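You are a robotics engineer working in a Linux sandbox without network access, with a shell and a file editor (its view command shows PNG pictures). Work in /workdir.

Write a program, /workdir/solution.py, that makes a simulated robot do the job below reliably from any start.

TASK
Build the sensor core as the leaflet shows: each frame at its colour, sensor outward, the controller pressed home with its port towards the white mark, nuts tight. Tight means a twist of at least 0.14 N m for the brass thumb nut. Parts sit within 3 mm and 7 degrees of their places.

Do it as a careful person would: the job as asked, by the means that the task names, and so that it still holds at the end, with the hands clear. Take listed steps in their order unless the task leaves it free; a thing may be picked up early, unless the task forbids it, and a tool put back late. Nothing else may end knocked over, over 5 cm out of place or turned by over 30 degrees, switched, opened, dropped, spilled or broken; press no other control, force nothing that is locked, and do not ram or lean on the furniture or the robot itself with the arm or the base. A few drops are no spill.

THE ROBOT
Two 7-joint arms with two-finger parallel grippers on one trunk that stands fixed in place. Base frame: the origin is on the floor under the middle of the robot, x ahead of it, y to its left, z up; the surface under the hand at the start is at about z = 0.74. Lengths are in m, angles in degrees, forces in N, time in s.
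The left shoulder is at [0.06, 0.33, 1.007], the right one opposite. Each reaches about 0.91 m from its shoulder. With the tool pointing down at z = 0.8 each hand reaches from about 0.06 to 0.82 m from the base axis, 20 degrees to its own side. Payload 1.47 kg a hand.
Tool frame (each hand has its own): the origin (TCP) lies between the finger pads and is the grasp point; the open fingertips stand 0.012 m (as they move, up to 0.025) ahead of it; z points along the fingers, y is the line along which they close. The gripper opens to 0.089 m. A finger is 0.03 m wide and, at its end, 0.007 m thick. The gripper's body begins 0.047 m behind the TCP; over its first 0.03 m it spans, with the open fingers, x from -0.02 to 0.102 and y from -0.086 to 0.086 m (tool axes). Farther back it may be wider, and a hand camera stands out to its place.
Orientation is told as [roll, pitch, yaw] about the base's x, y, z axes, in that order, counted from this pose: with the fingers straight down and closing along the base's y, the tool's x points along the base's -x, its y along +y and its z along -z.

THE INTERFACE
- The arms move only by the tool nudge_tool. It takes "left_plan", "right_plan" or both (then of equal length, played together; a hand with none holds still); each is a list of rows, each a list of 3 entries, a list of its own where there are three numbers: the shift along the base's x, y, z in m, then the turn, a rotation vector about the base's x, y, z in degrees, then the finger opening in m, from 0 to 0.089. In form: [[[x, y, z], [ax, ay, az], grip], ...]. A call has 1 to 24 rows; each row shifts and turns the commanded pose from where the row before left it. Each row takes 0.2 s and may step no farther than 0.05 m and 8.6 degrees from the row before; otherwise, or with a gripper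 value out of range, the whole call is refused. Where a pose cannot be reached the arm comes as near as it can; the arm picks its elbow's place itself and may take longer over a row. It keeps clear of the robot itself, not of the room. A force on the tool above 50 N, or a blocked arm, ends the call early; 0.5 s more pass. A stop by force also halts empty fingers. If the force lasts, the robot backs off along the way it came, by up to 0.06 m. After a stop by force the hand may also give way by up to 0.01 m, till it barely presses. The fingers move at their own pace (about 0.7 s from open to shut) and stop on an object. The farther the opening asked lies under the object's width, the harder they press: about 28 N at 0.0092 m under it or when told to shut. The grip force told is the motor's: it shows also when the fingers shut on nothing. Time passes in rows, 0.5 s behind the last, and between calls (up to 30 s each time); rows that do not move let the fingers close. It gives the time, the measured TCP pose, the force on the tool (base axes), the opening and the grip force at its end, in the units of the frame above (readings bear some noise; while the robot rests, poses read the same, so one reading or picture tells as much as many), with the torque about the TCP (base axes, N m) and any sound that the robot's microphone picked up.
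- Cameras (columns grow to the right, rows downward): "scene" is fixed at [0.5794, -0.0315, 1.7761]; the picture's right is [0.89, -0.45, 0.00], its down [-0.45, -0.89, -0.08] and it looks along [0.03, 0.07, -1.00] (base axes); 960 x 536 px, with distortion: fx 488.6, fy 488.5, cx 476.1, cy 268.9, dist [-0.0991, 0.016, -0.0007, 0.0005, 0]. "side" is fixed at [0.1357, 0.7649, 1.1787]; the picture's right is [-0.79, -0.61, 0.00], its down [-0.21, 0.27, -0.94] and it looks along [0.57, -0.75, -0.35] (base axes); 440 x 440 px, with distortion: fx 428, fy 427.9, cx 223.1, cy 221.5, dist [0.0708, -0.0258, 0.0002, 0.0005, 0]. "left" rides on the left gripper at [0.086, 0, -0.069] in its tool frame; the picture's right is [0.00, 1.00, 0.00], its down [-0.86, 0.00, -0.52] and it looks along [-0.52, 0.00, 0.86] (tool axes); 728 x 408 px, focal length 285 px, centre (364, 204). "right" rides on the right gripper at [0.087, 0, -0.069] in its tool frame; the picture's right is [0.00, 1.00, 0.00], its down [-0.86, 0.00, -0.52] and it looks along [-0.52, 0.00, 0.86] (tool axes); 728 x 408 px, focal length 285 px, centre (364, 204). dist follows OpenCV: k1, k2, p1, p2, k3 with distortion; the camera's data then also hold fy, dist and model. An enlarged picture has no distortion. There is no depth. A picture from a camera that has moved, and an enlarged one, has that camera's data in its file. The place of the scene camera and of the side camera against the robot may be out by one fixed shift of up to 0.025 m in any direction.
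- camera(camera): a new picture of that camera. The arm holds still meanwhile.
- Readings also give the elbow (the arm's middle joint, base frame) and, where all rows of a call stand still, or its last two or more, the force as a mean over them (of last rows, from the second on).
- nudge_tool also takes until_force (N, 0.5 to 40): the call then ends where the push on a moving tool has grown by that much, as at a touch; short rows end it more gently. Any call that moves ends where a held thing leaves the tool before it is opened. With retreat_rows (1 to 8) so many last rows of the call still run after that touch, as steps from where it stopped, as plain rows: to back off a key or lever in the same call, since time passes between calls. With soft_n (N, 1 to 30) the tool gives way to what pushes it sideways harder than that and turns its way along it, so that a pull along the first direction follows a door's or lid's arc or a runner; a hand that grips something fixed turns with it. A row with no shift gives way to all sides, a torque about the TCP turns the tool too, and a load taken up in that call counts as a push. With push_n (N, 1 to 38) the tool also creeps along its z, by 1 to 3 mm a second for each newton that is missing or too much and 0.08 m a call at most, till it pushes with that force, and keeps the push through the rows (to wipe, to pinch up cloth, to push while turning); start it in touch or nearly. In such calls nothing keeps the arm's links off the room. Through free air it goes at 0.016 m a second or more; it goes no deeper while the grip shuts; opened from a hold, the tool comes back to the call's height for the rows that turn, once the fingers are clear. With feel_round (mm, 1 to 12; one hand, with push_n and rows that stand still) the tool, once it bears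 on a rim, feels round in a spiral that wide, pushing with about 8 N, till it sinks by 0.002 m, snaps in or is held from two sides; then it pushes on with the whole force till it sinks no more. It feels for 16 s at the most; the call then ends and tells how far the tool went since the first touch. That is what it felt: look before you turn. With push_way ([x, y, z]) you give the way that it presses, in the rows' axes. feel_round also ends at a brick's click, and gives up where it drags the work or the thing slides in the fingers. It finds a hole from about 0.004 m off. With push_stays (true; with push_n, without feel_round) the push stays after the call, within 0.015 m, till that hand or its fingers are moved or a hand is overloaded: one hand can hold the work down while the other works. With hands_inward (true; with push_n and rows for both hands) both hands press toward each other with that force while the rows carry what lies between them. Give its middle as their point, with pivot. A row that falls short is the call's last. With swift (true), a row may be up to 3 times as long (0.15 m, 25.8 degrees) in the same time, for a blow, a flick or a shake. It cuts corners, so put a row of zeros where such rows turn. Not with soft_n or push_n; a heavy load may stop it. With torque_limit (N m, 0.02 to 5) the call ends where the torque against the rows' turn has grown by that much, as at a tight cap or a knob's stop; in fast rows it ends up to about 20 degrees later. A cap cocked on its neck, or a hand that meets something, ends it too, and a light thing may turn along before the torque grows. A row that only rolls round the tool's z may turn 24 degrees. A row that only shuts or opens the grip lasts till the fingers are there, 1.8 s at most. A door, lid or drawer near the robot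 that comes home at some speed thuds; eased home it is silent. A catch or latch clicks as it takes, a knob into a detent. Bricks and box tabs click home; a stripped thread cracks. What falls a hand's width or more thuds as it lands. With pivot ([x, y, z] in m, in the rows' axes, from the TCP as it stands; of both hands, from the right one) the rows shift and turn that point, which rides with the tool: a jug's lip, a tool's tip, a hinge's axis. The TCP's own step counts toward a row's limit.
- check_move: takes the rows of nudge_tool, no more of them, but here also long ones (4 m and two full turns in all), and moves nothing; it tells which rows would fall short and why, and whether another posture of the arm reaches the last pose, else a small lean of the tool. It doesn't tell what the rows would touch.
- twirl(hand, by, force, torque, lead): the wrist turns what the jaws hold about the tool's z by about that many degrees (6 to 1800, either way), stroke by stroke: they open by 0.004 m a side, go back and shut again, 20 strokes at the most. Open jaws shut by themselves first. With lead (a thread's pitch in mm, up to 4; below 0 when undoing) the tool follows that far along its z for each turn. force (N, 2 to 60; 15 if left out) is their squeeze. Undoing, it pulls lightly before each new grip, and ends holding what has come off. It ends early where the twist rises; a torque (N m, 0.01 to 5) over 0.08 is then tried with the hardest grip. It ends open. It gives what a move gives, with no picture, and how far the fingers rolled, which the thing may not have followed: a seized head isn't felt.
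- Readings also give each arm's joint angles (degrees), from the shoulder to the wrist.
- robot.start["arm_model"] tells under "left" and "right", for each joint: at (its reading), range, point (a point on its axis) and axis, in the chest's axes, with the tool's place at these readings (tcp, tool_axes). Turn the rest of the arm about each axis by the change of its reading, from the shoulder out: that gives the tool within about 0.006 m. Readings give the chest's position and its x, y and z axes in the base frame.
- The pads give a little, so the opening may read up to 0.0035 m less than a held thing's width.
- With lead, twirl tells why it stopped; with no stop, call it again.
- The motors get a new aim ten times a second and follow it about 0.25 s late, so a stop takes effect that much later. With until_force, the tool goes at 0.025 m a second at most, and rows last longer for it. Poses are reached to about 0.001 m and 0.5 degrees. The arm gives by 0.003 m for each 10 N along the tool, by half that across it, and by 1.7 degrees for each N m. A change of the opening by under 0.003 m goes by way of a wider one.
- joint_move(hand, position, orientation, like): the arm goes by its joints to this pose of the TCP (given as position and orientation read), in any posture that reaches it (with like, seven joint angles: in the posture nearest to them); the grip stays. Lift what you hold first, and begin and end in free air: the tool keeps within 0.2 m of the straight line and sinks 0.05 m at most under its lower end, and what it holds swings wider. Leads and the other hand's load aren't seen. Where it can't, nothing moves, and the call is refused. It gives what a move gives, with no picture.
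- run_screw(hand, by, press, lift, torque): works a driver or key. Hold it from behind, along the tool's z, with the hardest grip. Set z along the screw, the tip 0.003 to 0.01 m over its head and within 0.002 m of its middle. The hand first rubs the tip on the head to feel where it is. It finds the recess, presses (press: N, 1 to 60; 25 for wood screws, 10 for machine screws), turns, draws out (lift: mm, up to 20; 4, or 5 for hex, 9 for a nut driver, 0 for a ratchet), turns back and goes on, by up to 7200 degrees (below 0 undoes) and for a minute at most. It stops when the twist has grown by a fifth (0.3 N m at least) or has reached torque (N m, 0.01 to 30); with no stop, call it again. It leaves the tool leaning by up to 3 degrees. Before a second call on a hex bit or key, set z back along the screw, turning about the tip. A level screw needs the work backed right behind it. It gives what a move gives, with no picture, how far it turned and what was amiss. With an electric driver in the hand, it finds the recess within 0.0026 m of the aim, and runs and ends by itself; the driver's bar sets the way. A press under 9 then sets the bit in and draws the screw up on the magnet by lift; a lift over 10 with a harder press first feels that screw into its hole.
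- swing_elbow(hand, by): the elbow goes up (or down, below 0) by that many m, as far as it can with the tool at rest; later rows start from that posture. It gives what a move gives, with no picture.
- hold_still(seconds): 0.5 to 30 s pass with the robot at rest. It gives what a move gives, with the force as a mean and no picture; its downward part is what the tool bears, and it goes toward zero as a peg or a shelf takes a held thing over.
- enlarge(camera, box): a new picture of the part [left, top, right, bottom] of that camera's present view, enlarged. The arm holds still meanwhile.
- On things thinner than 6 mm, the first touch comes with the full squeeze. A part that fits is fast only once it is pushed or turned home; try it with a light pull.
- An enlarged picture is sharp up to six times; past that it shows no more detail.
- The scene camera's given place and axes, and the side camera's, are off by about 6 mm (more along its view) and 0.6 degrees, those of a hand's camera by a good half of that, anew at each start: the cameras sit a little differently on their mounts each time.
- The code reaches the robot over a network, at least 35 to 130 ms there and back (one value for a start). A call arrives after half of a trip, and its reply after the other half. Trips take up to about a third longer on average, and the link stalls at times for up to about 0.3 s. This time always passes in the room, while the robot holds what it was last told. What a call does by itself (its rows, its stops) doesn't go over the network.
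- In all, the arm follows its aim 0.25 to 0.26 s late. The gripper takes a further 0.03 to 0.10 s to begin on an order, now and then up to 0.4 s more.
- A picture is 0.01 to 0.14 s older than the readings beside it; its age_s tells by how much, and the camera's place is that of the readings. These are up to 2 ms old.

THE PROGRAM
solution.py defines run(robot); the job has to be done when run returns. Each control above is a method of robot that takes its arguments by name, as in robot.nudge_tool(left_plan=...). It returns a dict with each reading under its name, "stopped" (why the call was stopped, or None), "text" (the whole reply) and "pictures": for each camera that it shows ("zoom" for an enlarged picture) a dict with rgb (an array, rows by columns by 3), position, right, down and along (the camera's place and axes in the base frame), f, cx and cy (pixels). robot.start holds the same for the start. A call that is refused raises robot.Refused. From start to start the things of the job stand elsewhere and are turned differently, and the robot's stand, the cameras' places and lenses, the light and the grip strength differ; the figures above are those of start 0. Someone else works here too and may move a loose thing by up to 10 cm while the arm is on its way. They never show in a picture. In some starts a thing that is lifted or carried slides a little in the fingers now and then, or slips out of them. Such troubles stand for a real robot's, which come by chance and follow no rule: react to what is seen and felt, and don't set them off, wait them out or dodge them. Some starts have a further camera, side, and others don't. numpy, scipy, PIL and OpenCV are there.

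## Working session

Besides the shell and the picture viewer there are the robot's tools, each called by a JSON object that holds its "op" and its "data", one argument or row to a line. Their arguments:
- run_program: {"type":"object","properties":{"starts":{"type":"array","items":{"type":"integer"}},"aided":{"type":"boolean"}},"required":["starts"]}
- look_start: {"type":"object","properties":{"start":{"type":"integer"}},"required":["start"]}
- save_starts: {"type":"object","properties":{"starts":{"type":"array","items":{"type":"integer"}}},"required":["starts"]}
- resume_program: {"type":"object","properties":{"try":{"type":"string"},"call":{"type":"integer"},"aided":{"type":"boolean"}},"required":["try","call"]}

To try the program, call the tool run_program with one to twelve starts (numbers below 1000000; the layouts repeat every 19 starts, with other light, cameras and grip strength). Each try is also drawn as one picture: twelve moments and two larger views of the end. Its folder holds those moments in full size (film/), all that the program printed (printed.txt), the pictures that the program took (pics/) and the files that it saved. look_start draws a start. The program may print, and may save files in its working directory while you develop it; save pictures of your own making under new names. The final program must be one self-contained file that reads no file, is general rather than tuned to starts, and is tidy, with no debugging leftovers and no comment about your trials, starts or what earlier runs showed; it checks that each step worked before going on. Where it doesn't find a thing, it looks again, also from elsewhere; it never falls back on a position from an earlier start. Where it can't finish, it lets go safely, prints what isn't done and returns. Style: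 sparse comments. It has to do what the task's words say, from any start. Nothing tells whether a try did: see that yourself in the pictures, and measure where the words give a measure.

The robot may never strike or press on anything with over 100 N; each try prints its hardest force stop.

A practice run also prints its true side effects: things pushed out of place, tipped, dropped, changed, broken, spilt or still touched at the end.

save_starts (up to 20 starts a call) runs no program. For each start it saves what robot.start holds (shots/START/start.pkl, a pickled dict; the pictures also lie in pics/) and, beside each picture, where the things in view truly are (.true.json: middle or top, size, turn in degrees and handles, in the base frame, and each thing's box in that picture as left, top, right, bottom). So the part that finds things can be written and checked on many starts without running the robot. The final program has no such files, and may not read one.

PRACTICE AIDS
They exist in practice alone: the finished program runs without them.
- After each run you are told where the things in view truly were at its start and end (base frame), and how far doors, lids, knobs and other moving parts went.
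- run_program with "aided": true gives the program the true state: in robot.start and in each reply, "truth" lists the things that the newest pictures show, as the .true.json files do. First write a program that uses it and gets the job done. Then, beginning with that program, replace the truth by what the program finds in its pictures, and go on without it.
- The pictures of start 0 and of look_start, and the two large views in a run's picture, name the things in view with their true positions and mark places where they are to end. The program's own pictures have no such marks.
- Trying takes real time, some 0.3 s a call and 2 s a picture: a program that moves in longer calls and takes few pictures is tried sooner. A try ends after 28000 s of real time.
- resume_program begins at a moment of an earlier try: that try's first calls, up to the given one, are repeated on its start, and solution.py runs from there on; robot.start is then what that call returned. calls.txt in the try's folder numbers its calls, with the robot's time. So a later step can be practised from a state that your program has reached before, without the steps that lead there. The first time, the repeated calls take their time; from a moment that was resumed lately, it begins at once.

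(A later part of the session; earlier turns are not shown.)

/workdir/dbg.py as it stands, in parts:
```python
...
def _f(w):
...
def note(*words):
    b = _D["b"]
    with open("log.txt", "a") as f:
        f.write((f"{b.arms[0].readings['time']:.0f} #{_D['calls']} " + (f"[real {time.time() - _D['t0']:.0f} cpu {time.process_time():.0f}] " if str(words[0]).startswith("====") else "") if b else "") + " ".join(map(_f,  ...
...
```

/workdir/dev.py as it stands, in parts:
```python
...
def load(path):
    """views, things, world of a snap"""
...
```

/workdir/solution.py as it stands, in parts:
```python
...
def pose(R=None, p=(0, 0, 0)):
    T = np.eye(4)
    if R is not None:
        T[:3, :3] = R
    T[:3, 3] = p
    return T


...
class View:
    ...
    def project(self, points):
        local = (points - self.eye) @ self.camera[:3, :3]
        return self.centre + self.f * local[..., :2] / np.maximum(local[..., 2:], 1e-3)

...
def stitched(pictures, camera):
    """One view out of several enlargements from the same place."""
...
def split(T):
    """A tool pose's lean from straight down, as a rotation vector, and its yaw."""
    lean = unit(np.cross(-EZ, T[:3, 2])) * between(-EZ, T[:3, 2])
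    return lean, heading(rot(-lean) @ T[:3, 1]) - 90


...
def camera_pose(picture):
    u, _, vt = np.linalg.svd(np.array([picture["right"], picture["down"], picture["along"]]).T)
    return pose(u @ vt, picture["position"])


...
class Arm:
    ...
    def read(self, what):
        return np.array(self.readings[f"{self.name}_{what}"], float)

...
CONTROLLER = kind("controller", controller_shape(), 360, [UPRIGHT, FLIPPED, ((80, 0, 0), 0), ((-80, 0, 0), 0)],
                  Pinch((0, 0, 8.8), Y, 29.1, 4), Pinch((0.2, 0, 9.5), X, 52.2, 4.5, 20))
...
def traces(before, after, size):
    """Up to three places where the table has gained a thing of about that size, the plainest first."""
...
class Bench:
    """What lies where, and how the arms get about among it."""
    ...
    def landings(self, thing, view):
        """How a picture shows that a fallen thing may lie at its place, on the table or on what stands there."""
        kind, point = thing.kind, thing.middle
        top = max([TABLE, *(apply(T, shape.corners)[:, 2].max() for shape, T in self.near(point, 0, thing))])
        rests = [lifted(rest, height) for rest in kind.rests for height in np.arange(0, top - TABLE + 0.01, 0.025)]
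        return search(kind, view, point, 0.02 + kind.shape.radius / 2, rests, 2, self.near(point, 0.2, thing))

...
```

{"op": "run_program", "data": {
  "starts": [35,16,29,21,31,30,5,3,4,0,13,7]
}}

```text
start 35: the program crashed; ended at 86 s after 58 calls; force stops 0; side effects: none; picture: runs/022_start35/film.png
truly, at the start (base frame, m): core base middle [0.499, -0.086, 0.793], turned 43.0 degrees; yellow sensor frame middle [0.46, 0.21, 0.786], turned 31.0 degrees; red sensor frame middle [0.483, 0.172, 0.786], turned 31.0 degrees; green sensor frame middle [0.506, 0.135, 0.786], turned 31.0 degrees; blue sensor frame middle [0.529, 0.097, 0.786], turned 31.0 degrees; black corner post middle [0.487, -0.254, 0.79], turned -90.0 degrees; black corner post middle [0.488, -0.302, 0.79], turned -90.0 degrees; black corner post middle [0.488, -0.35, 0.79], turned -90.0 degrees; black corner post middle [0.489, -0.398, 0.79], turned -90.0 degrees; orange battery pack middle [0.637, -0.012, 0.748], turned 172.0 degrees; drive motor middle [0.678, -0.163, 0.753], turned 142.0 degrees; green deck board middle [0.685, -0.309, 0.755], turned -96.0 degrees; top frame middle [0.693, 0.239, 0.755], turned 177.0 degrees; brass thumb nut middle [0.58, -0.287, 0.746], turned -108.0 degrees; brass thumb nut middle [0.436, -0.303, 0.754], turned -90.0 degrees; brass thumb nut middle [0.591, -0.337, 0.746], turned 36.0 degrees
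truly, at the end (base frame, m): core base middle [0.499, -0.086, 0.793], turned 43.0 degrees; yellow sensor frame middle [0.46, 0.21, 0.786], turned 31.0 degrees; red sensor frame middle [0.483, 0.172, 0.786], turned 31.0 degrees; green sensor frame middle [0.506, 0.135, 0.786], turned 31.0 degrees; blue sensor frame middle [0.529, 0.097, 0.786], turned 31.0 degrees; black corner post middle [0.487, -0.254, 0.79], turned -90.0 degrees; black corner post middle [0.488, -0.302, 0.79], turned -90.0 degrees; black corner post middle [0.488, -0.35, 0.79], turned -90.0 degrees; black corner post middle [0.489, -0.398, 0.79], turned -90.0 degrees; orange battery pack middle [0.637, -0.012, 0.748], turned 172.0 degrees; drive motor middle [0.678, -0.163, 0.753], turned 142.0 degrees; green deck board middle [0.685, -0.309, 0.755], turned -96.0 degrees; top frame middle [0.693, 0.239, 0.755], turned 177.0 degrees; brass thumb nut middle [0.58, -0.287, 0.746], turned -108.0 degrees; brass thumb nut middle [0.436, -0.303, 0.754], turned -90.0 degrees; brass thumb nut middle [0.591, -0.337, 0.746], turned 36.0 degrees
Traceback (most recent call last):
  File "solution.py", line 2358, in run
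    left = only(builder, left)  #dbg
  File "solution.py", line 2509, in only
    n, left = scenario(b, steps, {
              ~~~~~~~~^^^^^^^^^^^^
  File "solution.py", line 2434, in scenario
    n = min(POS, key=lambda n: norm(np.array(POS[n]) - b.robot.start["right_position"]))
            ^^^
NameError: name 'POS' is not defined. Did you mean: 'POST'?

start 16: the program crashed; ended at 97 s after 58 calls; force stops 0; side effects: none; picture: runs/022_start16/film.png
truly, at the start (base frame, m): core base middle [0.499, -0.086, 0.793], turned 43.0 degrees; yellow sensor frame middle [0.46, 0.21, 0.786], turned 31.0 degrees; red sensor frame middle [0.483, 0.172, 0.786], turned 31.0 degrees; green sensor frame middle [0.506, 0.135, 0.786], turned 31.0 degrees; blue sensor frame middle [0.529, 0.097, 0.786], turned 31.0 degrees; black corner post middle [0.487, -0.254, 0.79], turned -90.0 degrees; black corner post middle [0.488, -0.302, 0.79], turned -90.0 degrees; black corner post middle [0.488, -0.35, 0.79], turned -90.0 degrees; black corner post middle [0.489, -0.398, 0.79], turned -90.0 degrees; orange battery pack middle [0.637, -0.012, 0.748], turned 172.0 degrees; drive motor middle [0.678, -0.163, 0.753], turned 142.0 degrees; green deck board middle [0.685, -0.309, 0.755], turned -96.0 degrees; top frame middle [0.693, 0.239, 0.755], turned 177.0 degrees; brass thumb nut middle [0.58, -0.287, 0.746], turned -108.0 degrees; brass thumb nut middle [0.436, -0.303, 0.754], turned -90.0 degrees; brass thumb nut middle [0.591, -0.337, 0.746], turned 36.0 degrees
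truly, at the end (base frame, m): core base middle [0.499, -0.086, 0.793], turned 43.0 degrees; yellow sensor frame middle [0.46, 0.21, 0.786], turned 31.0 degrees; red sensor frame middle [0.483, 0.172, 0.786], turned 31.0 degrees; green sensor frame middle [0.506, 0.135, 0.786], turned 31.0 degrees; blue sensor frame middle [0.529, 0.097, 0.786], turned 31.0 degrees; black corner post middle [0.487, -0.254, 0.79], turned -90.0 degrees; black corner post middle [0.488, -0.302, 0.79], turned -90.0 degrees; black corner post middle [0.488, -0.35, 0.79], turned -90.0 degrees; black corner post middle [0.489, -0.398, 0.79], turned -90.0 degrees; orange battery pack middle [0.637, -0.012, 0.748], turned 172.0 degrees; drive motor middle [0.678, -0.163, 0.753], turned 142.0 degrees; green deck board middle [0.685, -0.309, 0.755], turned -96.0 degrees; top frame middle [0.693, 0.239, 0.755], turned 177.0 degrees; brass thumb nut middle [0.58, -0.287, 0.746], turned -108.0 degrees; brass thumb nut middle [0.436, -0.303, 0.754], turned -90.0 degrees; brass thumb nut middle [0.591, -0.337, 0.746], turned 36.0 degrees
Traceback (most recent call last):
  File "solution.py", line 2358, in run
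    left = only(builder, left)  #dbg
  File "solution.py", line 2509, in only
    n, left = scenario(b, steps, {
              ~~~~~~~~^^^^^^^^^^^^
  File "solution.py", line 2434, in scenario
    n = min(POS, key=lambda n: norm(np.array(POS[n]) - b.robot.start["right_position"]))
            ^^^
NameError: name 'POS' is not defined. Did you mean: 'POST'?

start 29: the program crashed; ended at 126 s after 74 calls; force stops 0; side effects: none; picture: runs/022_start29/film.png
truly, at the start (base frame, m): core base middle [0.569, 0.068, 0.793], turned 176.0 degrees; yellow sensor frame middle [0.452, 0.384, 0.786], turned 9.0 degrees; red sensor frame middle [0.459, 0.341, 0.786], turned 9.0 degrees; green sensor frame middle [0.466, 0.297, 0.786], turned 9.0 degrees; blue sensor frame middle [0.473, 0.254, 0.786], turned 9.0 degrees; black corner post middle [0.586, -0.108, 0.79], turned -99.0 degrees; black corner post middle [0.579, -0.155, 0.79], turned -99.0 degrees; black corner post middle [0.571, -0.203, 0.79], turned -99.0 degrees; black corner post middle [0.564, -0.25, 0.79], turned -99.0 degrees; orange battery pack middle [0.752, -0.255, 0.748], turned 147.0 degrees; drive motor middle [0.445, 0.11, 0.753], turned -175.0 degrees; green deck board middle [0.695, -0.128, 0.755], turned -120.0 degrees; top frame middle [0.661, 0.263, 0.755], turned -46.0 degrees; brass thumb nut middle [0.415, -0.109, 0.746], turned 84.0 degrees; brass thumb nut middle [0.415, -0.049, 0.746], turned -73.0 degrees; brass thumb nut middle [0.52, -0.195, 0.754], turned -99.0 degrees
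truly, at the end (base frame, m): core base middle [0.55, 0.051, 0.793], turned -139.0 degrees; yellow sensor frame middle [0.452, 0.384, 0.786], turned 9.0 degrees; red sensor frame middle [0.459, 0.341, 0.786], turned 9.0 degrees; green sensor frame middle [0.466, 0.297, 0.786], turned 9.0 degrees; blue sensor frame middle [0.473, 0.254, 0.786], turned 9.0 degrees; black corner post middle [0.586, -0.108, 0.79], turned -99.0 degrees; black corner post middle [0.579, -0.155, 0.79], turned -99.0 degrees; black corner post middle [0.571, -0.203, 0.79], turned -99.0 degrees; black corner post middle [0.564, -0.25, 0.79], turned -99.0 degrees; orange battery pack middle [0.752, -0.255, 0.748], turned 147.0 degrees; drive motor middle [0.445, 0.11, 0.753], turned -175.0 degrees; green deck board middle [0.695, -0.128, 0.755], turned -120.0 degrees; top frame middle [0.661, 0.263, 0.755], turned -46.0 degrees; brass thumb nut middle [0.415, -0.109, 0.746], turned 84.0 degrees; brass thumb nut middle [0.415, -0.049, 0.746], turned -73.0 degrees; brass thumb nut middle [0.52, -0.195, 0.754], turned -99.0 degrees
Traceback (most recent call last):
  File "solution.py", line 2358, in run
    left = only(builder, left)  #dbg
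  File "solution.py", line 2509, in only
    n, left = scenario(b, steps, {
              ~~~~~~~~^^^^^^^^^^^^
  File "solution.py", line 2434, in scenario
    n = min(POS, key=lambda n: norm(np.array(POS[n]) - b.robot.start["right_position"]))
            ^^^
NameError: name 'POS' is not defined. Did you mean: 'POST'?

start 21: the program crashed; ended at 127 s after 74 calls; force stops 0; side effects: none; picture: runs/022_start21/film.png
truly, at the start (base frame, m): core base middle [0.541, 0.1, 0.793], turned -38.0 degrees; yellow sensor frame middle [0.496, 0.357, 0.786], turned -1.0 degrees; red sensor frame middle [0.495, 0.313, 0.786], turned -1.0 degrees; green sensor frame middle [0.494, 0.269, 0.786], turned -1.0 degrees; blue sensor frame middle [0.493, 0.225, 0.786], turned -1.0 degrees; black corner post middle [0.61, -0.098, 0.79], turned -89.0 degrees; black corner post middle [0.611, -0.146, 0.79], turned -89.0 degrees; black corner post middle [0.612, -0.194, 0.79], turned -89.0 degrees; black corner post middle [0.613, -0.242, 0.79], turned -89.0 degrees; orange battery pack middle [0.736, 0.08, 0.748], turned -20.0 degrees; drive motor middle [0.708, -0.085, 0.753], turned -171.0 degrees; green deck board middle [0.739, -0.168, 0.755], turned -62.0 degrees; top frame middle [0.732, 0.359, 0.755], turned 79.0 degrees; brass thumb nut middle [0.473, -0.061, 0.746], turned 61.0 degrees; brass thumb nut middle [0.512, -0.176, 0.746], turned -66.0 degrees; brass thumb nut middle [0.493, -0.241, 0.746], turned -93.0 degrees
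truly, at the end (base frame, m): core base middle [0.53, 0.069, 0.793], turned -54.0 degrees; yellow sensor frame middle [0.496, 0.357, 0.786], turned -1.0 degrees; red sensor frame middle [0.495, 0.313, 0.786], turned -1.0 degrees; green sensor frame middle [0.494, 0.269, 0.786], turned -1.0 degrees; blue sensor frame middle [0.493, 0.225, 0.786], turned -1.0 degrees; black corner post middle [0.61, -0.098, 0.79], turned -89.0 degrees; black corner post middle [0.611, -0.146, 0.79], turned -89.0 degrees; black corner post middle [0.612, -0.194, 0.79], turned -89.0 degrees; black corner post middle [0.613, -0.242, 0.79], turned -89.0 degrees; orange battery pack middle [0.736, 0.08, 0.748], turned -20.0 degrees; drive motor middle [0.708, -0.085, 0.753], turned -171.0 degrees; green deck board middle [0.739, -0.168, 0.755], turned -62.0 degrees; top frame middle [0.732, 0.359, 0.755], turned 79.0 degrees; brass thumb nut middle [0.473, -0.061, 0.746], turned 61.0 degrees; brass thumb nut middle [0.512, -0.176, 0.746], turned -66.0 degrees; brass thumb nut middle [0.493, -0.241, 0.746], turned -93.0 degrees
Traceback (most recent call last):
  File "solution.py", line 2358, in run
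    left = only(builder, left)  #dbg
  File "solution.py", line 2509, in only
    n, left = scenario(b, steps, {
              ~~~~~~~~^^^^^^^^^^^^
  File "solution.py", line 2434, in scenario
    n = min(POS, key=lambda n: norm(np.array(POS[n]) - b.robot.start["right_position"]))
            ^^^
NameError: name 'POS' is not defined. Did you mean: 'POST'?

start 31: the program crashed; ended at 135 s after 75 calls; force stops 0; side effects: none; picture: runs/022_start31/film.png
truly, at the start (base frame, m): core base middle [0.602, 0.02, 0.793], turned -87.0 degrees; yellow sensor frame middle [0.488, 0.343, 0.786], turned 21.0 degrees; red sensor frame middle [0.504, 0.302, 0.786], turned 21.0 degrees; green sensor frame middle [0.52, 0.261, 0.786], turned 21.0 degrees; blue sensor frame middle [0.536, 0.22, 0.786], turned 21.0 degrees; black corner post middle [0.611, -0.153, 0.79], turned -90.0 degrees; black corner post middle [0.611, -0.201, 0.79], turned -90.0 degrees; black corner post middle [0.611, -0.249, 0.79], turned -90.0 degrees; black corner post middle [0.611, -0.297, 0.79], turned -90.0 degrees; orange battery pack middle [0.466, -0.025, 0.748], turned 172.0 degrees; drive motor middle [0.707, -0.136, 0.753], turned -64.0 degrees; green deck board middle [0.761, -0.231, 0.755], turned -101.0 degrees; top frame middle [0.718, 0.252, 0.755], turned -110.0 degrees; brass thumb nut middle [0.376, -0.091, 0.746], turned 37.0 degrees; brass thumb nut middle [0.529, -0.241, 0.75], turned -128.0 degrees; brass thumb nut middle [0.499, -0.16, 0.746], turned 59.0 degrees
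truly, at the end (base frame, m): core base middle [0.5, 0.08, 0.793], turned -102.0 degrees; yellow sensor frame middle [0.488, 0.343, 0.786], turned 21.0 degrees; red sensor frame middle [0.504, 0.302, 0.786], turned 21.0 degrees; green sensor frame middle [0.52, 0.261, 0.786], turned 21.0 degrees; blue sensor frame middle [0.536, 0.22, 0.786], turned 21.0 degrees; black corner post middle [0.611, -0.153, 0.79], turned -90.0 degrees; black corner post middle [0.611, -0.201, 0.79], turned -90.0 degrees; black corner post middle [0.611, -0.249, 0.79], turned -90.0 degrees; black corner post middle [0.611, -0.297, 0.79], turned -90.0 degrees; orange battery pack middle [0.466, -0.025, 0.748], turned 172.0 degrees; drive motor middle [0.707, -0.136, 0.753], turned -64.0 degrees; green deck board middle [0.761, -0.231, 0.755], turned -101.0 degrees; top frame middle [0.718, 0.252, 0.755], turned -110.0 degrees; brass thumb nut middle [0.376, -0.091, 0.746], turned 37.0 degrees; brass thumb nut middle [0.529, -0.241, 0.75], turned -128.0 degrees; brass thumb nut middle [0.499, -0.16, 0.746], turned 59.0 degrees
Traceback (most recent call last):
  File "solution.py", line 2358, in run
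    left = only(builder, left)  #dbg
  File "solution.py", line 2509, in only
    n, left = scenario(b, steps, {
              ~~~~~~~~^^^^^^^^^^^^
  File "solution.py", line 2434, in scenario
    n = min(POS, key=lambda n: norm(np.array(POS[n]) - b.robot.start["right_position"]))
            ^^^
NameError: name 'POS' is not defined. Did you mean: 'POST'?

start 30: the program crashed; ended at 90 s after 59 calls; force stops 0; side effects: none; picture: runs/022_start30/film.png
truly, at the start (base frame, m): core base middle [0.424, 0.057, 0.793], turned -80.0 degrees; yellow sensor frame middle [0.521, 0.362, 0.786], turned -11.0 degrees; red sensor frame middle [0.513, 0.318, 0.786], turned -11.0 degrees; green sensor frame middle [0.504, 0.275, 0.786], turned -11.0 degrees; blue sensor frame middle [0.496, 0.232, 0.786], turned -11.0 degrees; black corner post middle [0.534, -0.149, 0.79], turned -111.0 degrees; black corner post middle [0.517, -0.194, 0.79], turned -111.0 degrees; black corner post middle [0.5, -0.238, 0.79], turned -111.0 degrees; black corner post middle [0.483, -0.283, 0.79], turned -111.0 degrees; orange battery pack middle [0.742, -0.209, 0.748], turned -101.0 degrees; drive motor middle [0.604, -0.026, 0.753], turned -169.0 degrees; green deck board middle [0.616, -0.24, 0.755], turned -109.0 degrees; top frame middle [0.694, 0.213, 0.755], turned 100.0 degrees; brass thumb nut middle [0.595, -0.122, 0.746], turned 178.0 degrees; brass thumb nut middle [0.471, -0.157, 0.754], turned -7.0 degrees; brass thumb nut middle [0.452, -0.22, 0.754], turned -111.0 degrees
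truly, at the end (base frame, m): core base middle [0.424, 0.057, 0.793], turned -80.0 degrees; yellow sensor frame middle [0.521, 0.362, 0.786], turned -11.0 degrees; red sensor frame middle [0.513, 0.318, 0.786], turned -11.0 degrees; green sensor frame middle [0.504, 0.275, 0.786], turned -11.0 degrees; blue sensor frame middle [0.496, 0.232, 0.786], turned -11.0 degrees; black corner post middle [0.534, -0.149, 0.79], turned -111.0 degrees; black corner post middle [0.517, -0.194, 0.79], turned -111.0 degrees; black corner post middle [0.5, -0.238, 0.79], turned -111.0 degrees; black corner post middle [0.483, -0.283, 0.79], turned -111.0 degrees; orange battery pack middle [0.742, -0.209, 0.748], turned -101.0 degrees; drive motor middle [0.604, -0.026, 0.753], turned -169.0 degrees; green deck board middle [0.616, -0.24, 0.755], turned -109.0 degrees; top frame middle [0.694, 0.213, 0.755], turned 100.0 degrees; brass thumb nut middle [0.595, -0.122, 0.746], turned 178.0 degrees; brass thumb nut middle [0.471, -0.157, 0.754], turned -7.0 degrees; brass thumb nut middle [0.452, -0.22, 0.754], turned -111.0 degrees
Traceback (most recent call last):
  File "solution.py", line 2358, in run
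    left = only(builder, left)  #dbg
  File "solution.py", line 2509, in only
    n, left = scenario(b, steps, {
              ~~~~~~~~^^^^^^^^^^^^
  File "solution.py", line 2434, in scenario
    n = min(POS, key=lambda n: norm(np.array(POS[n]) - b.robot.start["right_position"]))
            ^^^
NameError: name 'POS' is not defined. Did you mean: 'POST'?

start 5: the program crashed; ended at 111 s after 71 calls; force stops 0; side effects: none; picture: runs/022_start5/film.png
truly, at the start (base frame, m): core base middle [0.408, 0.136, 0.793], turned 65.0 degrees; yellow sensor frame middle [0.451, 0.419, 0.786], turned 21.0 degrees; red sensor frame middle [0.466, 0.378, 0.786], turned 21.0 degrees; green sensor frame middle [0.482, 0.337, 0.786], turned 21.0 degrees; blue sensor frame middle [0.497, 0.296, 0.786], turned 21.0 degrees; black corner post middle [0.527, -0.068, 0.79], turned -96.0 degrees; black corner post middle [0.522, -0.116, 0.79], turned -96.0 degrees; black corner post middle [0.517, -0.164, 0.79], turned -96.0 degrees; black corner post middle [0.511, -0.211, 0.79], turned -96.0 degrees; orange battery pack middle [0.698, -0.026, 0.748], turned 131.0 degrees; drive motor middle [0.737, 0.21, 0.753], turned 159.0 degrees; green deck board middle [0.681, -0.143, 0.755], turned -115.0 degrees; top frame middle [0.669, 0.361, 0.755], turned 7.0 degrees; brass thumb nut middle [0.707, 0.149, 0.746], turned -18.0 degrees; brass thumb nut middle [0.539, 0.002, 0.746], turned -46.0 degrees; brass thumb nut middle [0.462, -0.084, 0.754], turned -53.0 degrees
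truly, at the end (base frame, m): core base middle [0.409, 0.14, 0.793], turned 35.0 degrees; yellow sensor frame middle [0.451, 0.419, 0.786], turned 21.0 degrees; red sensor frame middle [0.466, 0.378, 0.786], turned 21.0 degrees; green sensor frame middle [0.482, 0.337, 0.786], turned 21.0 degrees; blue sensor frame middle [0.497, 0.296, 0.786], turned 21.0 degrees; black corner post middle [0.527, -0.068, 0.79], turned -96.0 degrees; black corner post middle [0.522, -0.116, 0.79], turned -96.0 degrees; black corner post middle [0.517, -0.164, 0.79], turned -96.0 degrees; black corner post middle [0.511, -0.211, 0.79], turned -96.0 degrees; orange battery pack middle [0.698, -0.026, 0.748], turned 131.0 degrees; drive motor middle [0.737, 0.21, 0.753], turned 159.0 degrees; green deck board middle [0.681, -0.143, 0.755], turned -115.0 degrees; top frame middle [0.669, 0.361, 0.755], turned 7.0 degrees; brass thumb nut middle [0.707, 0.149, 0.746], turned -18.0 degrees; brass thumb nut middle [0.539, 0.002, 0.746], turned -46.0 degrees; brass thumb nut middle [0.462, -0.084, 0.754], turned -53.0 degrees
Traceback (most recent call last):
  File "solution.py", line 2358, in run
    left = only(builder, left)  #dbg
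  File "solution.py", line 2509, in only
    n, left = scenario(b, steps, {
              ~~~~~~~~^^^^^^^^^^^^
  File "solution.py", line 2434, in scenario
    n = min(POS, key=lambda n: norm(np.array(POS[n]) - b.robot.start["right_position"]))
            ^^^
NameError: name 'POS' is not defined. Did you mean: 'POST'?

start 3: the program crashed; ended at 95 s after 59 calls; force stops 0; side effects: none; picture: runs/022_start3/film.png
truly, at the start (base frame, m): core base middle [0.423, 0.124, 0.793], turned -79.0 degrees; yellow sensor frame middle [0.512, 0.404, 0.786], turned -2.0 degrees; red sensor frame middle [0.51, 0.36, 0.786], turned -2.0 degrees; green sensor frame middle [0.508, 0.316, 0.786], turned -2.0 degrees; blue sensor frame middle [0.507, 0.272, 0.786], turned -2.0 degrees; black corner post middle [0.581, -0.089, 0.79], turned -93.0 degrees; black corner post middle [0.578, -0.137, 0.79], turned -93.0 degrees; black corner post middle [0.576, -0.185, 0.79], turned -93.0 degrees; black corner post middle [0.574, -0.233, 0.79], turned -93.0 degrees; orange battery pack middle [0.481, -0.004, 0.748], turned -117.0 degrees; drive motor middle [0.557, 0.072, 0.753], turned -57.0 degrees; green deck board middle [0.732, -0.13, 0.755], turned -86.0 degrees; top frame middle [0.64, 0.347, 0.755], turned -91.0 degrees; brass thumb nut middle [0.421, -0.112, 0.746], turned -81.0 degrees; brass thumb nut middle [0.357, -0.077, 0.746], turned 173.0 degrees; brass thumb nut middle [0.416, -0.329, 0.746], turned -73.0 degrees
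truly, at the end (base frame, m): core base middle [0.423, 0.124, 0.793], turned -79.0 degrees; yellow sensor frame middle [0.512, 0.404, 0.786], turned -2.0 degrees; red sensor frame middle [0.51, 0.36, 0.786], turned -2.0 degrees; green sensor frame middle [0.508, 0.316, 0.786], turned -2.0 degrees; blue sensor frame middle [0.507, 0.272, 0.786], turned -2.0 degrees; black corner post middle [0.581, -0.089, 0.79], turned -93.0 degrees; black corner post middle [0.578, -0.137, 0.79], turned -93.0 degrees; black corner post middle [0.576, -0.185, 0.79], turned -93.0 degrees; black corner post middle [0.574, -0.233, 0.79], turned -93.0 degrees; orange battery pack middle [0.481, -0.004, 0.748], turned -117.0 degrees; drive motor middle [0.557, 0.072, 0.753], turned -57.0 degrees; green deck board middle [0.732, -0.13, 0.755], turned -86.0 degrees; top frame middle [0.64, 0.347, 0.755], turned -91.0 degrees; brass thumb nut middle [0.421, -0.112, 0.746], turned -81.0 degrees; brass thumb nut middle [0.357, -0.077, 0.746], turned 173.0 degrees; brass thumb nut middle [0.416, -0.329, 0.746], turned -73.0 degrees
Traceback (most recent call last):
  File "solution.py", line 2358, in run
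    left = only(builder, left)  #dbg
  File "solution.py", line 2509, in only
    n, left = scenario(b, steps, {
              ~~~~~~~~^^^^^^^^^^^^
  File "solution.py", line 2434, in scenario
    n = min(POS, key=lambda n: norm(np.array(POS[n]) - b.robot.start["right_position"]))
            ^^^
NameError: name 'POS' is not defined. Did you mean: 'POST'?

start 4: the program crashed; ended at 91 s after 60 calls; force stops 0; side effects: none; picture: runs/022_start4/film.png
truly, at the start (base frame, m): core base middle [0.484, 0.067, 0.793], turned -154.0 degrees; yellow sensor frame middle [0.586, 0.351, 0.786], turned -28.0 degrees; red sensor frame middle [0.565, 0.312, 0.786], turned -28.0 degrees; green sensor frame middle [0.544, 0.274, 0.786], turned -28.0 degrees; blue sensor frame middle [0.523, 0.235, 0.786], turned -28.0 degrees; black corner post middle [0.619, -0.077, 0.79], turned -89.0 degrees; black corner post middle [0.621, -0.125, 0.79], turned -89.0 degrees; black corner post middle [0.622, -0.173, 0.79], turned -89.0 degrees; black corner post middle [0.623, -0.221, 0.79], turned -89.0 degrees; orange battery pack middle [0.697, -0.28, 0.748], turned -177.0 degrees; drive motor middle [0.695, 0.213, 0.753], turned 177.0 degrees; green deck board middle [0.755, -0.1, 0.755], turned -62.0 degrees; top frame middle [0.724, 0.31, 0.755], turned -96.0 degrees; brass thumb nut middle [0.413, -0.105, 0.746], turned -119.0 degrees; brass thumb nut middle [0.471, -0.197, 0.746], turned -129.0 degrees; brass thumb nut middle [0.539, -0.184, 0.75], turned 34.0 degrees
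truly, at the end (base frame, m): core base middle [0.484, 0.067, 0.793], turned -154.0 degrees; yellow sensor frame middle [0.586, 0.351, 0.786], turned -28.0 degrees; red sensor frame middle [0.565, 0.312, 0.786], turned -28.0 degrees; green sensor frame middle [0.544, 0.274, 0.786], turned -28.0 degrees; blue sensor frame middle [0.523, 0.235, 0.786], turned -28.0 degrees; black corner post middle [0.619, -0.077, 0.79], turned -89.0 degrees; black corner post middle [0.621, -0.125, 0.79], turned -89.0 degrees; black corner post middle [0.622, -0.173, 0.79], turned -89.0 degrees; black corner post middle [0.623, -0.221, 0.79], turned -89.0 degrees; orange battery pack middle [0.697, -0.28, 0.748], turned -177.0 degrees; drive motor middle [0.695, 0.213, 0.753], turned 177.0 degrees; green deck board middle [0.755, -0.1, 0.755], turned -62.0 degrees; top frame middle [0.724, 0.31, 0.755], turned -96.0 degrees; brass thumb nut middle [0.413, -0.105, 0.746], turned -119.0 degrees; brass thumb nut middle [0.471, -0.197, 0.746], turned -129.0 degrees; brass thumb nut middle [0.539, -0.184, 0.75], turned 34.0 degrees
Traceback (most recent call last):
  File "solution.py", line 2358, in run
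    left = only(builder, left)  #dbg
  File "solution.py", line 2509, in only
    n, left = scenario(b, steps, {
              ~~~~~~~~^^^^^^^^^^^^
  File "solution.py", line 2434, in scenario
    n = min(POS, key=lambda n: norm(np.array(POS[n]) - b.robot.start["right_position"]))
            ^^^
NameError: name 'POS' is not defined. Did you mean: 'POST'?

start 0: the program crashed; ended at 123 s after 74 calls; force stops 0; side effects: none; picture: runs/022_start0/film.png
truly, at the start (base frame, m): core base middle [0.623, 0.12, 0.793], turned -177.0 degrees; yellow sensor frame middle [0.586, 0.371, 0.786], turned 11.0 degrees; red sensor frame middle [0.594, 0.328, 0.786], turned 11.0 degrees; green sensor frame middle [0.603, 0.285, 0.786], turned 11.0 degrees; blue sensor frame middle [0.611, 0.241, 0.786], turned 11.0 degrees; black corner post middle [0.661, -0.103, 0.79], turned -90.0 degrees; black corner post middle [0.661, -0.151, 0.79], turned -90.0 degrees; black corner post middle [0.661, -0.199, 0.79], turned -90.0 degrees; black corner post middle [0.661, -0.247, 0.79], turned -90.0 degrees; orange battery pack middle [0.654, -0.01, 0.748], turned -163.0 degrees; drive motor middle [0.766, 0.435, 0.753], turned 158.0 degrees; green deck board middle [0.772, -0.171, 0.755], turned -90.0 degrees; top frame middle [0.778, 0.292, 0.755], turned 82.0 degrees; brass thumb nut middle [0.422, -0.032, 0.746], turned 149.0 degrees; brass thumb nut middle [0.469, -0.079, 0.746], turned -30.0 degrees; brass thumb nut middle [0.578, -0.23, 0.75], turned 151.0 degrees
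truly, at the end (base frame, m): core base middle [0.51, 0.081, 0.793], turned -177.0 degrees; yellow sensor frame middle [0.586, 0.371, 0.786], turned 11.0 degrees; red sensor frame middle [0.594, 0.328, 0.786], turned 11.0 degrees; green sensor frame middle [0.603, 0.285, 0.786], turned 11.0 degrees; blue sensor frame middle [0.611, 0.241, 0.786], turned 11.0 degrees; black corner post middle [0.661, -0.103, 0.79], turned -90.0 degrees; black corner post middle [0.661, -0.151, 0.79], turned -90.0 degrees; black corner post middle [0.661, -0.199, 0.79], turned -90.0 degrees; black corner post middle [0.661, -0.247, 0.79], turned -90.0 degrees; orange battery pack middle [0.654, -0.01, 0.748], turned -163.0 degrees; drive motor middle [0.766, 0.435, 0.753], turned 158.0 degrees; green deck board middle [0.772, -0.171, 0.755], turned -90.0 degrees; top frame middle [0.778, 0.292, 0.755], turned 82.0 degrees; brass thumb nut middle [0.422, -0.032, 0.746], turned 149.0 degrees; brass thumb nut middle [0.469, -0.079, 0.746], turned -30.0 degrees; brass thumb nut middle [0.578, -0.23, 0.75], turned 151.0 degrees
Traceback (most recent call last):
  File "solution.py", line 2358, in run
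    left = only(builder, left)  #dbg
  File "solution.py", line 2509, in only
    n, left = scenario(b, steps, {
              ~~~~~~~~^^^^^^^^^^^^
  File "solution.py", line 2434, in scenario
    n = min(POS, key=lambda n: norm(np.array(POS[n]) - b.robot.start["right_position"]))
            ^^^
NameError: name 'POS' is not defined. Did you mean: 'POST'?

start 13: the program crashed; ended at 96 s after 60 calls; force stops 0; side effects: none; picture: runs/022_start13/film.png
truly, at the start (base frame, m): core base middle [0.497, 0.036, 0.793], turned -132.0 degrees; yellow sensor frame middle [0.497, 0.362, 0.786], turned 6.0 degrees; red sensor frame middle [0.501, 0.318, 0.786], turned 6.0 degrees; green sensor frame middle [0.506, 0.275, 0.786], turned 6.0 degrees; blue sensor frame middle [0.51, 0.231, 0.786], turned 6.0 degrees; black corner post middle [0.579, -0.123, 0.79], turned -86.0 degrees; black corner post middle [0.582, -0.171, 0.79], turned -86.0 degrees; black corner post middle [0.586, -0.219, 0.79], turned -86.0 degrees; black corner post middle [0.59, -0.267, 0.79], turned -86.0 degrees; orange battery pack middle [0.663, -0.34, 0.748], turned -48.0 degrees; drive motor middle [0.708, -0.096, 0.753], turned 21.0 degrees; green deck board middle [0.698, -0.208, 0.755], turned -106.0 degrees; top frame middle [0.64, 0.274, 0.755], turned -85.0 degrees; brass thumb nut middle [0.358, -0.012, 0.746], turned -58.0 degrees; brass thumb nut middle [0.454, -0.151, 0.746], turned 73.0 degrees; brass thumb nut middle [0.545, -0.204, 0.754], turned -73.0 degrees
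truly, at the end (base frame, m): core base middle [0.497, 0.036, 0.793], turned -132.0 degrees; yellow sensor frame middle [0.497, 0.362, 0.786], turned 6.0 degrees; red sensor frame middle [0.501, 0.318, 0.786], turned 6.0 degrees; green sensor frame middle [0.506, 0.275, 0.786], turned 6.0 degrees; blue sensor frame middle [0.51, 0.231, 0.786], turned 6.0 degrees; black corner post middle [0.579, -0.123, 0.79], turned -86.0 degrees; black corner post middle [0.582, -0.171, 0.79], turned -86.0 degrees; black corner post middle [0.586, -0.219, 0.79], turned -86.0 degrees; black corner post middle [0.59, -0.267, 0.79], turned -86.0 degrees; orange battery pack middle [0.663, -0.34, 0.748], turned -48.0 degrees; drive motor middle [0.708, -0.096, 0.753], turned 21.0 degrees; green deck board middle [0.698, -0.208, 0.755], turned -106.0 degrees; top frame middle [0.64, 0.274, 0.755], turned -85.0 degrees; brass thumb nut middle [0.358, -0.012, 0.746], turned -58.0 degrees; brass thumb nut middle [0.454, -0.151, 0.746], turned 73.0 degrees; brass thumb nut middle [0.545, -0.204, 0.754], turned -73.0 degrees
Traceback (most recent call last):
  File "solution.py", line 2358, in run
    left = only(builder, left)  #dbg
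  File "solution.py", line 2509, in only
    n, left = scenario(b, steps, {
              ~~~~~~~~^^^^^^^^^^^^
  File "solution.py", line 2434, in scenario
    n = min(POS, key=lambda n: norm(np.array(POS[n]) - b.robot.start["right_position"]))
            ^^^
NameError: name 'POS' is not defined. Did you mean: 'POST'?

start 7: the program crashed; ended at 127 s after 73 calls; force stops 0; side effects: none; picture: runs/022_start7/film.png
truly, at the start (base frame, m): core base middle [0.686, 0.015, 0.793], turned -106.0 degrees; yellow sensor frame middle [0.554, 0.268, 0.786], turned 2.0 degrees; red sensor frame middle [0.555, 0.224, 0.786], turned 2.0 degrees; green sensor frame middle [0.556, 0.18, 0.786], turned 2.0 degrees; blue sensor frame middle [0.558, 0.136, 0.786], turned 2.0 degrees; black corner post middle [0.661, -0.203, 0.79], turned -90.0 degrees; black corner post middle [0.661, -0.251, 0.79], turned -90.0 degrees; black corner post middle [0.661, -0.299, 0.79], turned -90.0 degrees; black corner post middle [0.661, -0.347, 0.79], turned -90.0 degrees; orange battery pack middle [0.596, -0.46, 0.748], turned -93.0 degrees; drive motor middle [0.757, -0.17, 0.753], turned 83.0 degrees; green deck board middle [0.817, -0.283, 0.755], turned -68.0 degrees; top frame middle [0.735, 0.246, 0.755], turned -115.0 degrees; brass thumb nut middle [0.565, -0.114, 0.746], turned 7.0 degrees; brass thumb nut middle [0.479, -0.125, 0.746], turned 173.0 degrees; brass thumb nut middle [0.589, -0.258, 0.754], turned -109.0 degrees
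truly, at the end (base frame, m): core base middle [0.57, 0.001, 0.793], turned -106.0 degrees; yellow sensor frame middle [0.554, 0.268, 0.786], turned 2.0 degrees; red sensor frame middle [0.555, 0.224, 0.786], turned 2.0 degrees; green sensor frame middle [0.556, 0.18, 0.786], turned 2.0 degrees; blue sensor frame middle [0.558, 0.136, 0.786], turned 2.0 degrees; black corner post middle [0.661, -0.203, 0.79], turned -90.0 degrees; black corner post middle [0.661, -0.251, 0.79], turned -90.0 degrees; black corner post middle [0.661, -0.299, 0.79], turned -90.0 degrees; black corner post middle [0.661, -0.347, 0.79], turned -90.0 degrees; orange battery pack middle [0.596, -0.46, 0.748], turned -93.0 degrees; drive motor middle [0.757, -0.17, 0.753], turned 83.0 degrees; green deck board middle [0.817, -0.283, 0.755], turned -68.0 degrees; top frame middle [0.735, 0.246, 0.755], turned -115.0 degrees; brass thumb nut middle [0.565, -0.114, 0.746], turned 7.0 degrees; brass thumb nut middle [0.479, -0.125, 0.746], turned 173.0 degrees; brass thumb nut middle [0.589, -0.258, 0.754], turned -109.0 degrees
Traceback (most recent call last):
  File "solution.py", line 2358, in run
    left = only(builder, left)  #dbg
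  File "solution.py", line 2509, in only
    n, left = scenario(b, steps, {
              ~~~~~~~~^^^^^^^^^^^^
  File "solution.py", line 2434, in scenario
    n = min(POS, key=lambda n: norm(np.array(POS[n]) - b.robot.start["right_position"]))
            ^^^
NameError: name 'POS' is not defined. Did you mean: 'POST'?
```

```bash
cd /workdir && grep "^POS" s1.py > p.txt && cat p.txt s3.py > x && mv x s3.py && cat p.txt sc.py > x && mv x sc.py && cat >> dbg.py <<'E'
_run = run
def run(robot):
    try:
        _run(robot)
    except Exception as e:
        import traceback
        note("CRASH", traceback.format_exc()); print("CRASH", repr(e))
E
./mk s3.py; python3 -m pyflakes solution.py | head; cat > lint.py <<'E'
import ast,builtins,sys
src=open('solution.py').read();tree=ast.parse(src)
defined=set(dir(builtins))
for n in ast.walk(tree):
    if isinstance(n,(ast.FunctionDef,ast.ClassDef)): defined.add(n.name)
    elif isinstance(n,ast.Name) and isinstance(n.ctx,ast.Store): defined.add(n.id)
    elif isinstance(n,ast.arg): defined.add(n.arg)
    elif isinstance(n,ast.alias): defined.add((n.asname or n.name).split('.')[0])
    elif isinstance(n,ast.ExceptHandler) and n.name: defined.add(n.name)
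import symtable
def walk(t,top):
    for s in t.get_symbols():
        if s.is_global() and s.is_referenced() and s.get_name() not in top: print('undefined',s.get_name(),'in',t.get_name())
    for c in t.get_children(): walk(c,top)
t=symtable.symtable(src,'s','exec');top={s.get_name() for s in t.get_symbols() if s.is_assigned() or s.is_imported() or s.is_namespace()}|set(dir(builtins))
walk(t,top)
used={n.id for n in ast.walk(tree) if isinstance(n,ast.Name) and isinstance(n.ctx,ast.Load)}|{n.attr for n in ast.walk(tree) if isinstance(n,ast.Attribute)}
print('unused',[n for n in top-set(dir(builtins))|{n.name for n in ast.walk(tree) if isinstance(n,ast.FunctionDef)} if n not in used and n not in('run','__init__','__getattr__')])
E
python3 lint.py; sed -i 's/python3 -m pyflakes solution.py 2>\/dev\/null | head/python3 lint.py/' mk
cat > t43.py <<'E'
from dev import *
from dev import _f
vs=[]
for k in (1,25):
    tiles=pickle.load(open(f'runs/021_start30/k{k:03d}_overview.pkl','rb'))['tiles'];vs.append(stitched(tiles,camera_pose(tiles[0])))
t=time.time();print(list(traces(*vs,CONTROLLER.shape.radius)),time.time()-t)
for f in sorted(glob.glob('runs/021_start30/k02[0-9]_wide.pkl')):
    views,things,world=load(f)
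    b=Bench.__new__(Bench);b.things=world;b.core=world[0]
    th=next(t for t in world if t.kind is CONTROLLER);th.T=pose(p=(.424,.057,.75))
    t=time.time();print(f,views[0].project(th.middle),_f(b.landings(th,views[0])[:4]),time.time()-t)
E
python3 t43.py
```

```text
unused ['os']
trace [419.0 67.0 750.0] 0.889
trace [442.0 18.0 750.0] 0.592
trace [376.0 100.0 750.0] 0.501
[array([0.419, 0.067, 0.75 ]), array([0.442, 0.018, 0.75 ]), array([0.376, 0.1  , 0.75 ])] 0.6687679290771484
runs/021_start30/k021_wide.pkl [ 359.672 -768.036] [] 0.7309634685516357
runs/021_start30/k024_wide.pkl [412.296 -38.108] [<controller (445.1,62.1,777.7|100.2 t180.0) s0.68> <controller (448.0,61.3,778.7|-72.5 t80.0) s0.41> <controller (436.7,38.2,802.7|71.4 t180.0) s0.37> <controller (447.0,29.5,777.7|87.6 t180.0) s0.25>] 7.114224195480347
runs/021_start30/k026_wide.pkl [  98.347 -288.108] [] 0.7539620399475098
runs/021_start30/k027_wide.pkl [ 849.876 -675.444] [] 0.7488956451416016
runs/021_start30/k029_wide.pkl [ 722.551 -486.747] [] 0.7226805686950684
python3.13: No module named pyflakes
```

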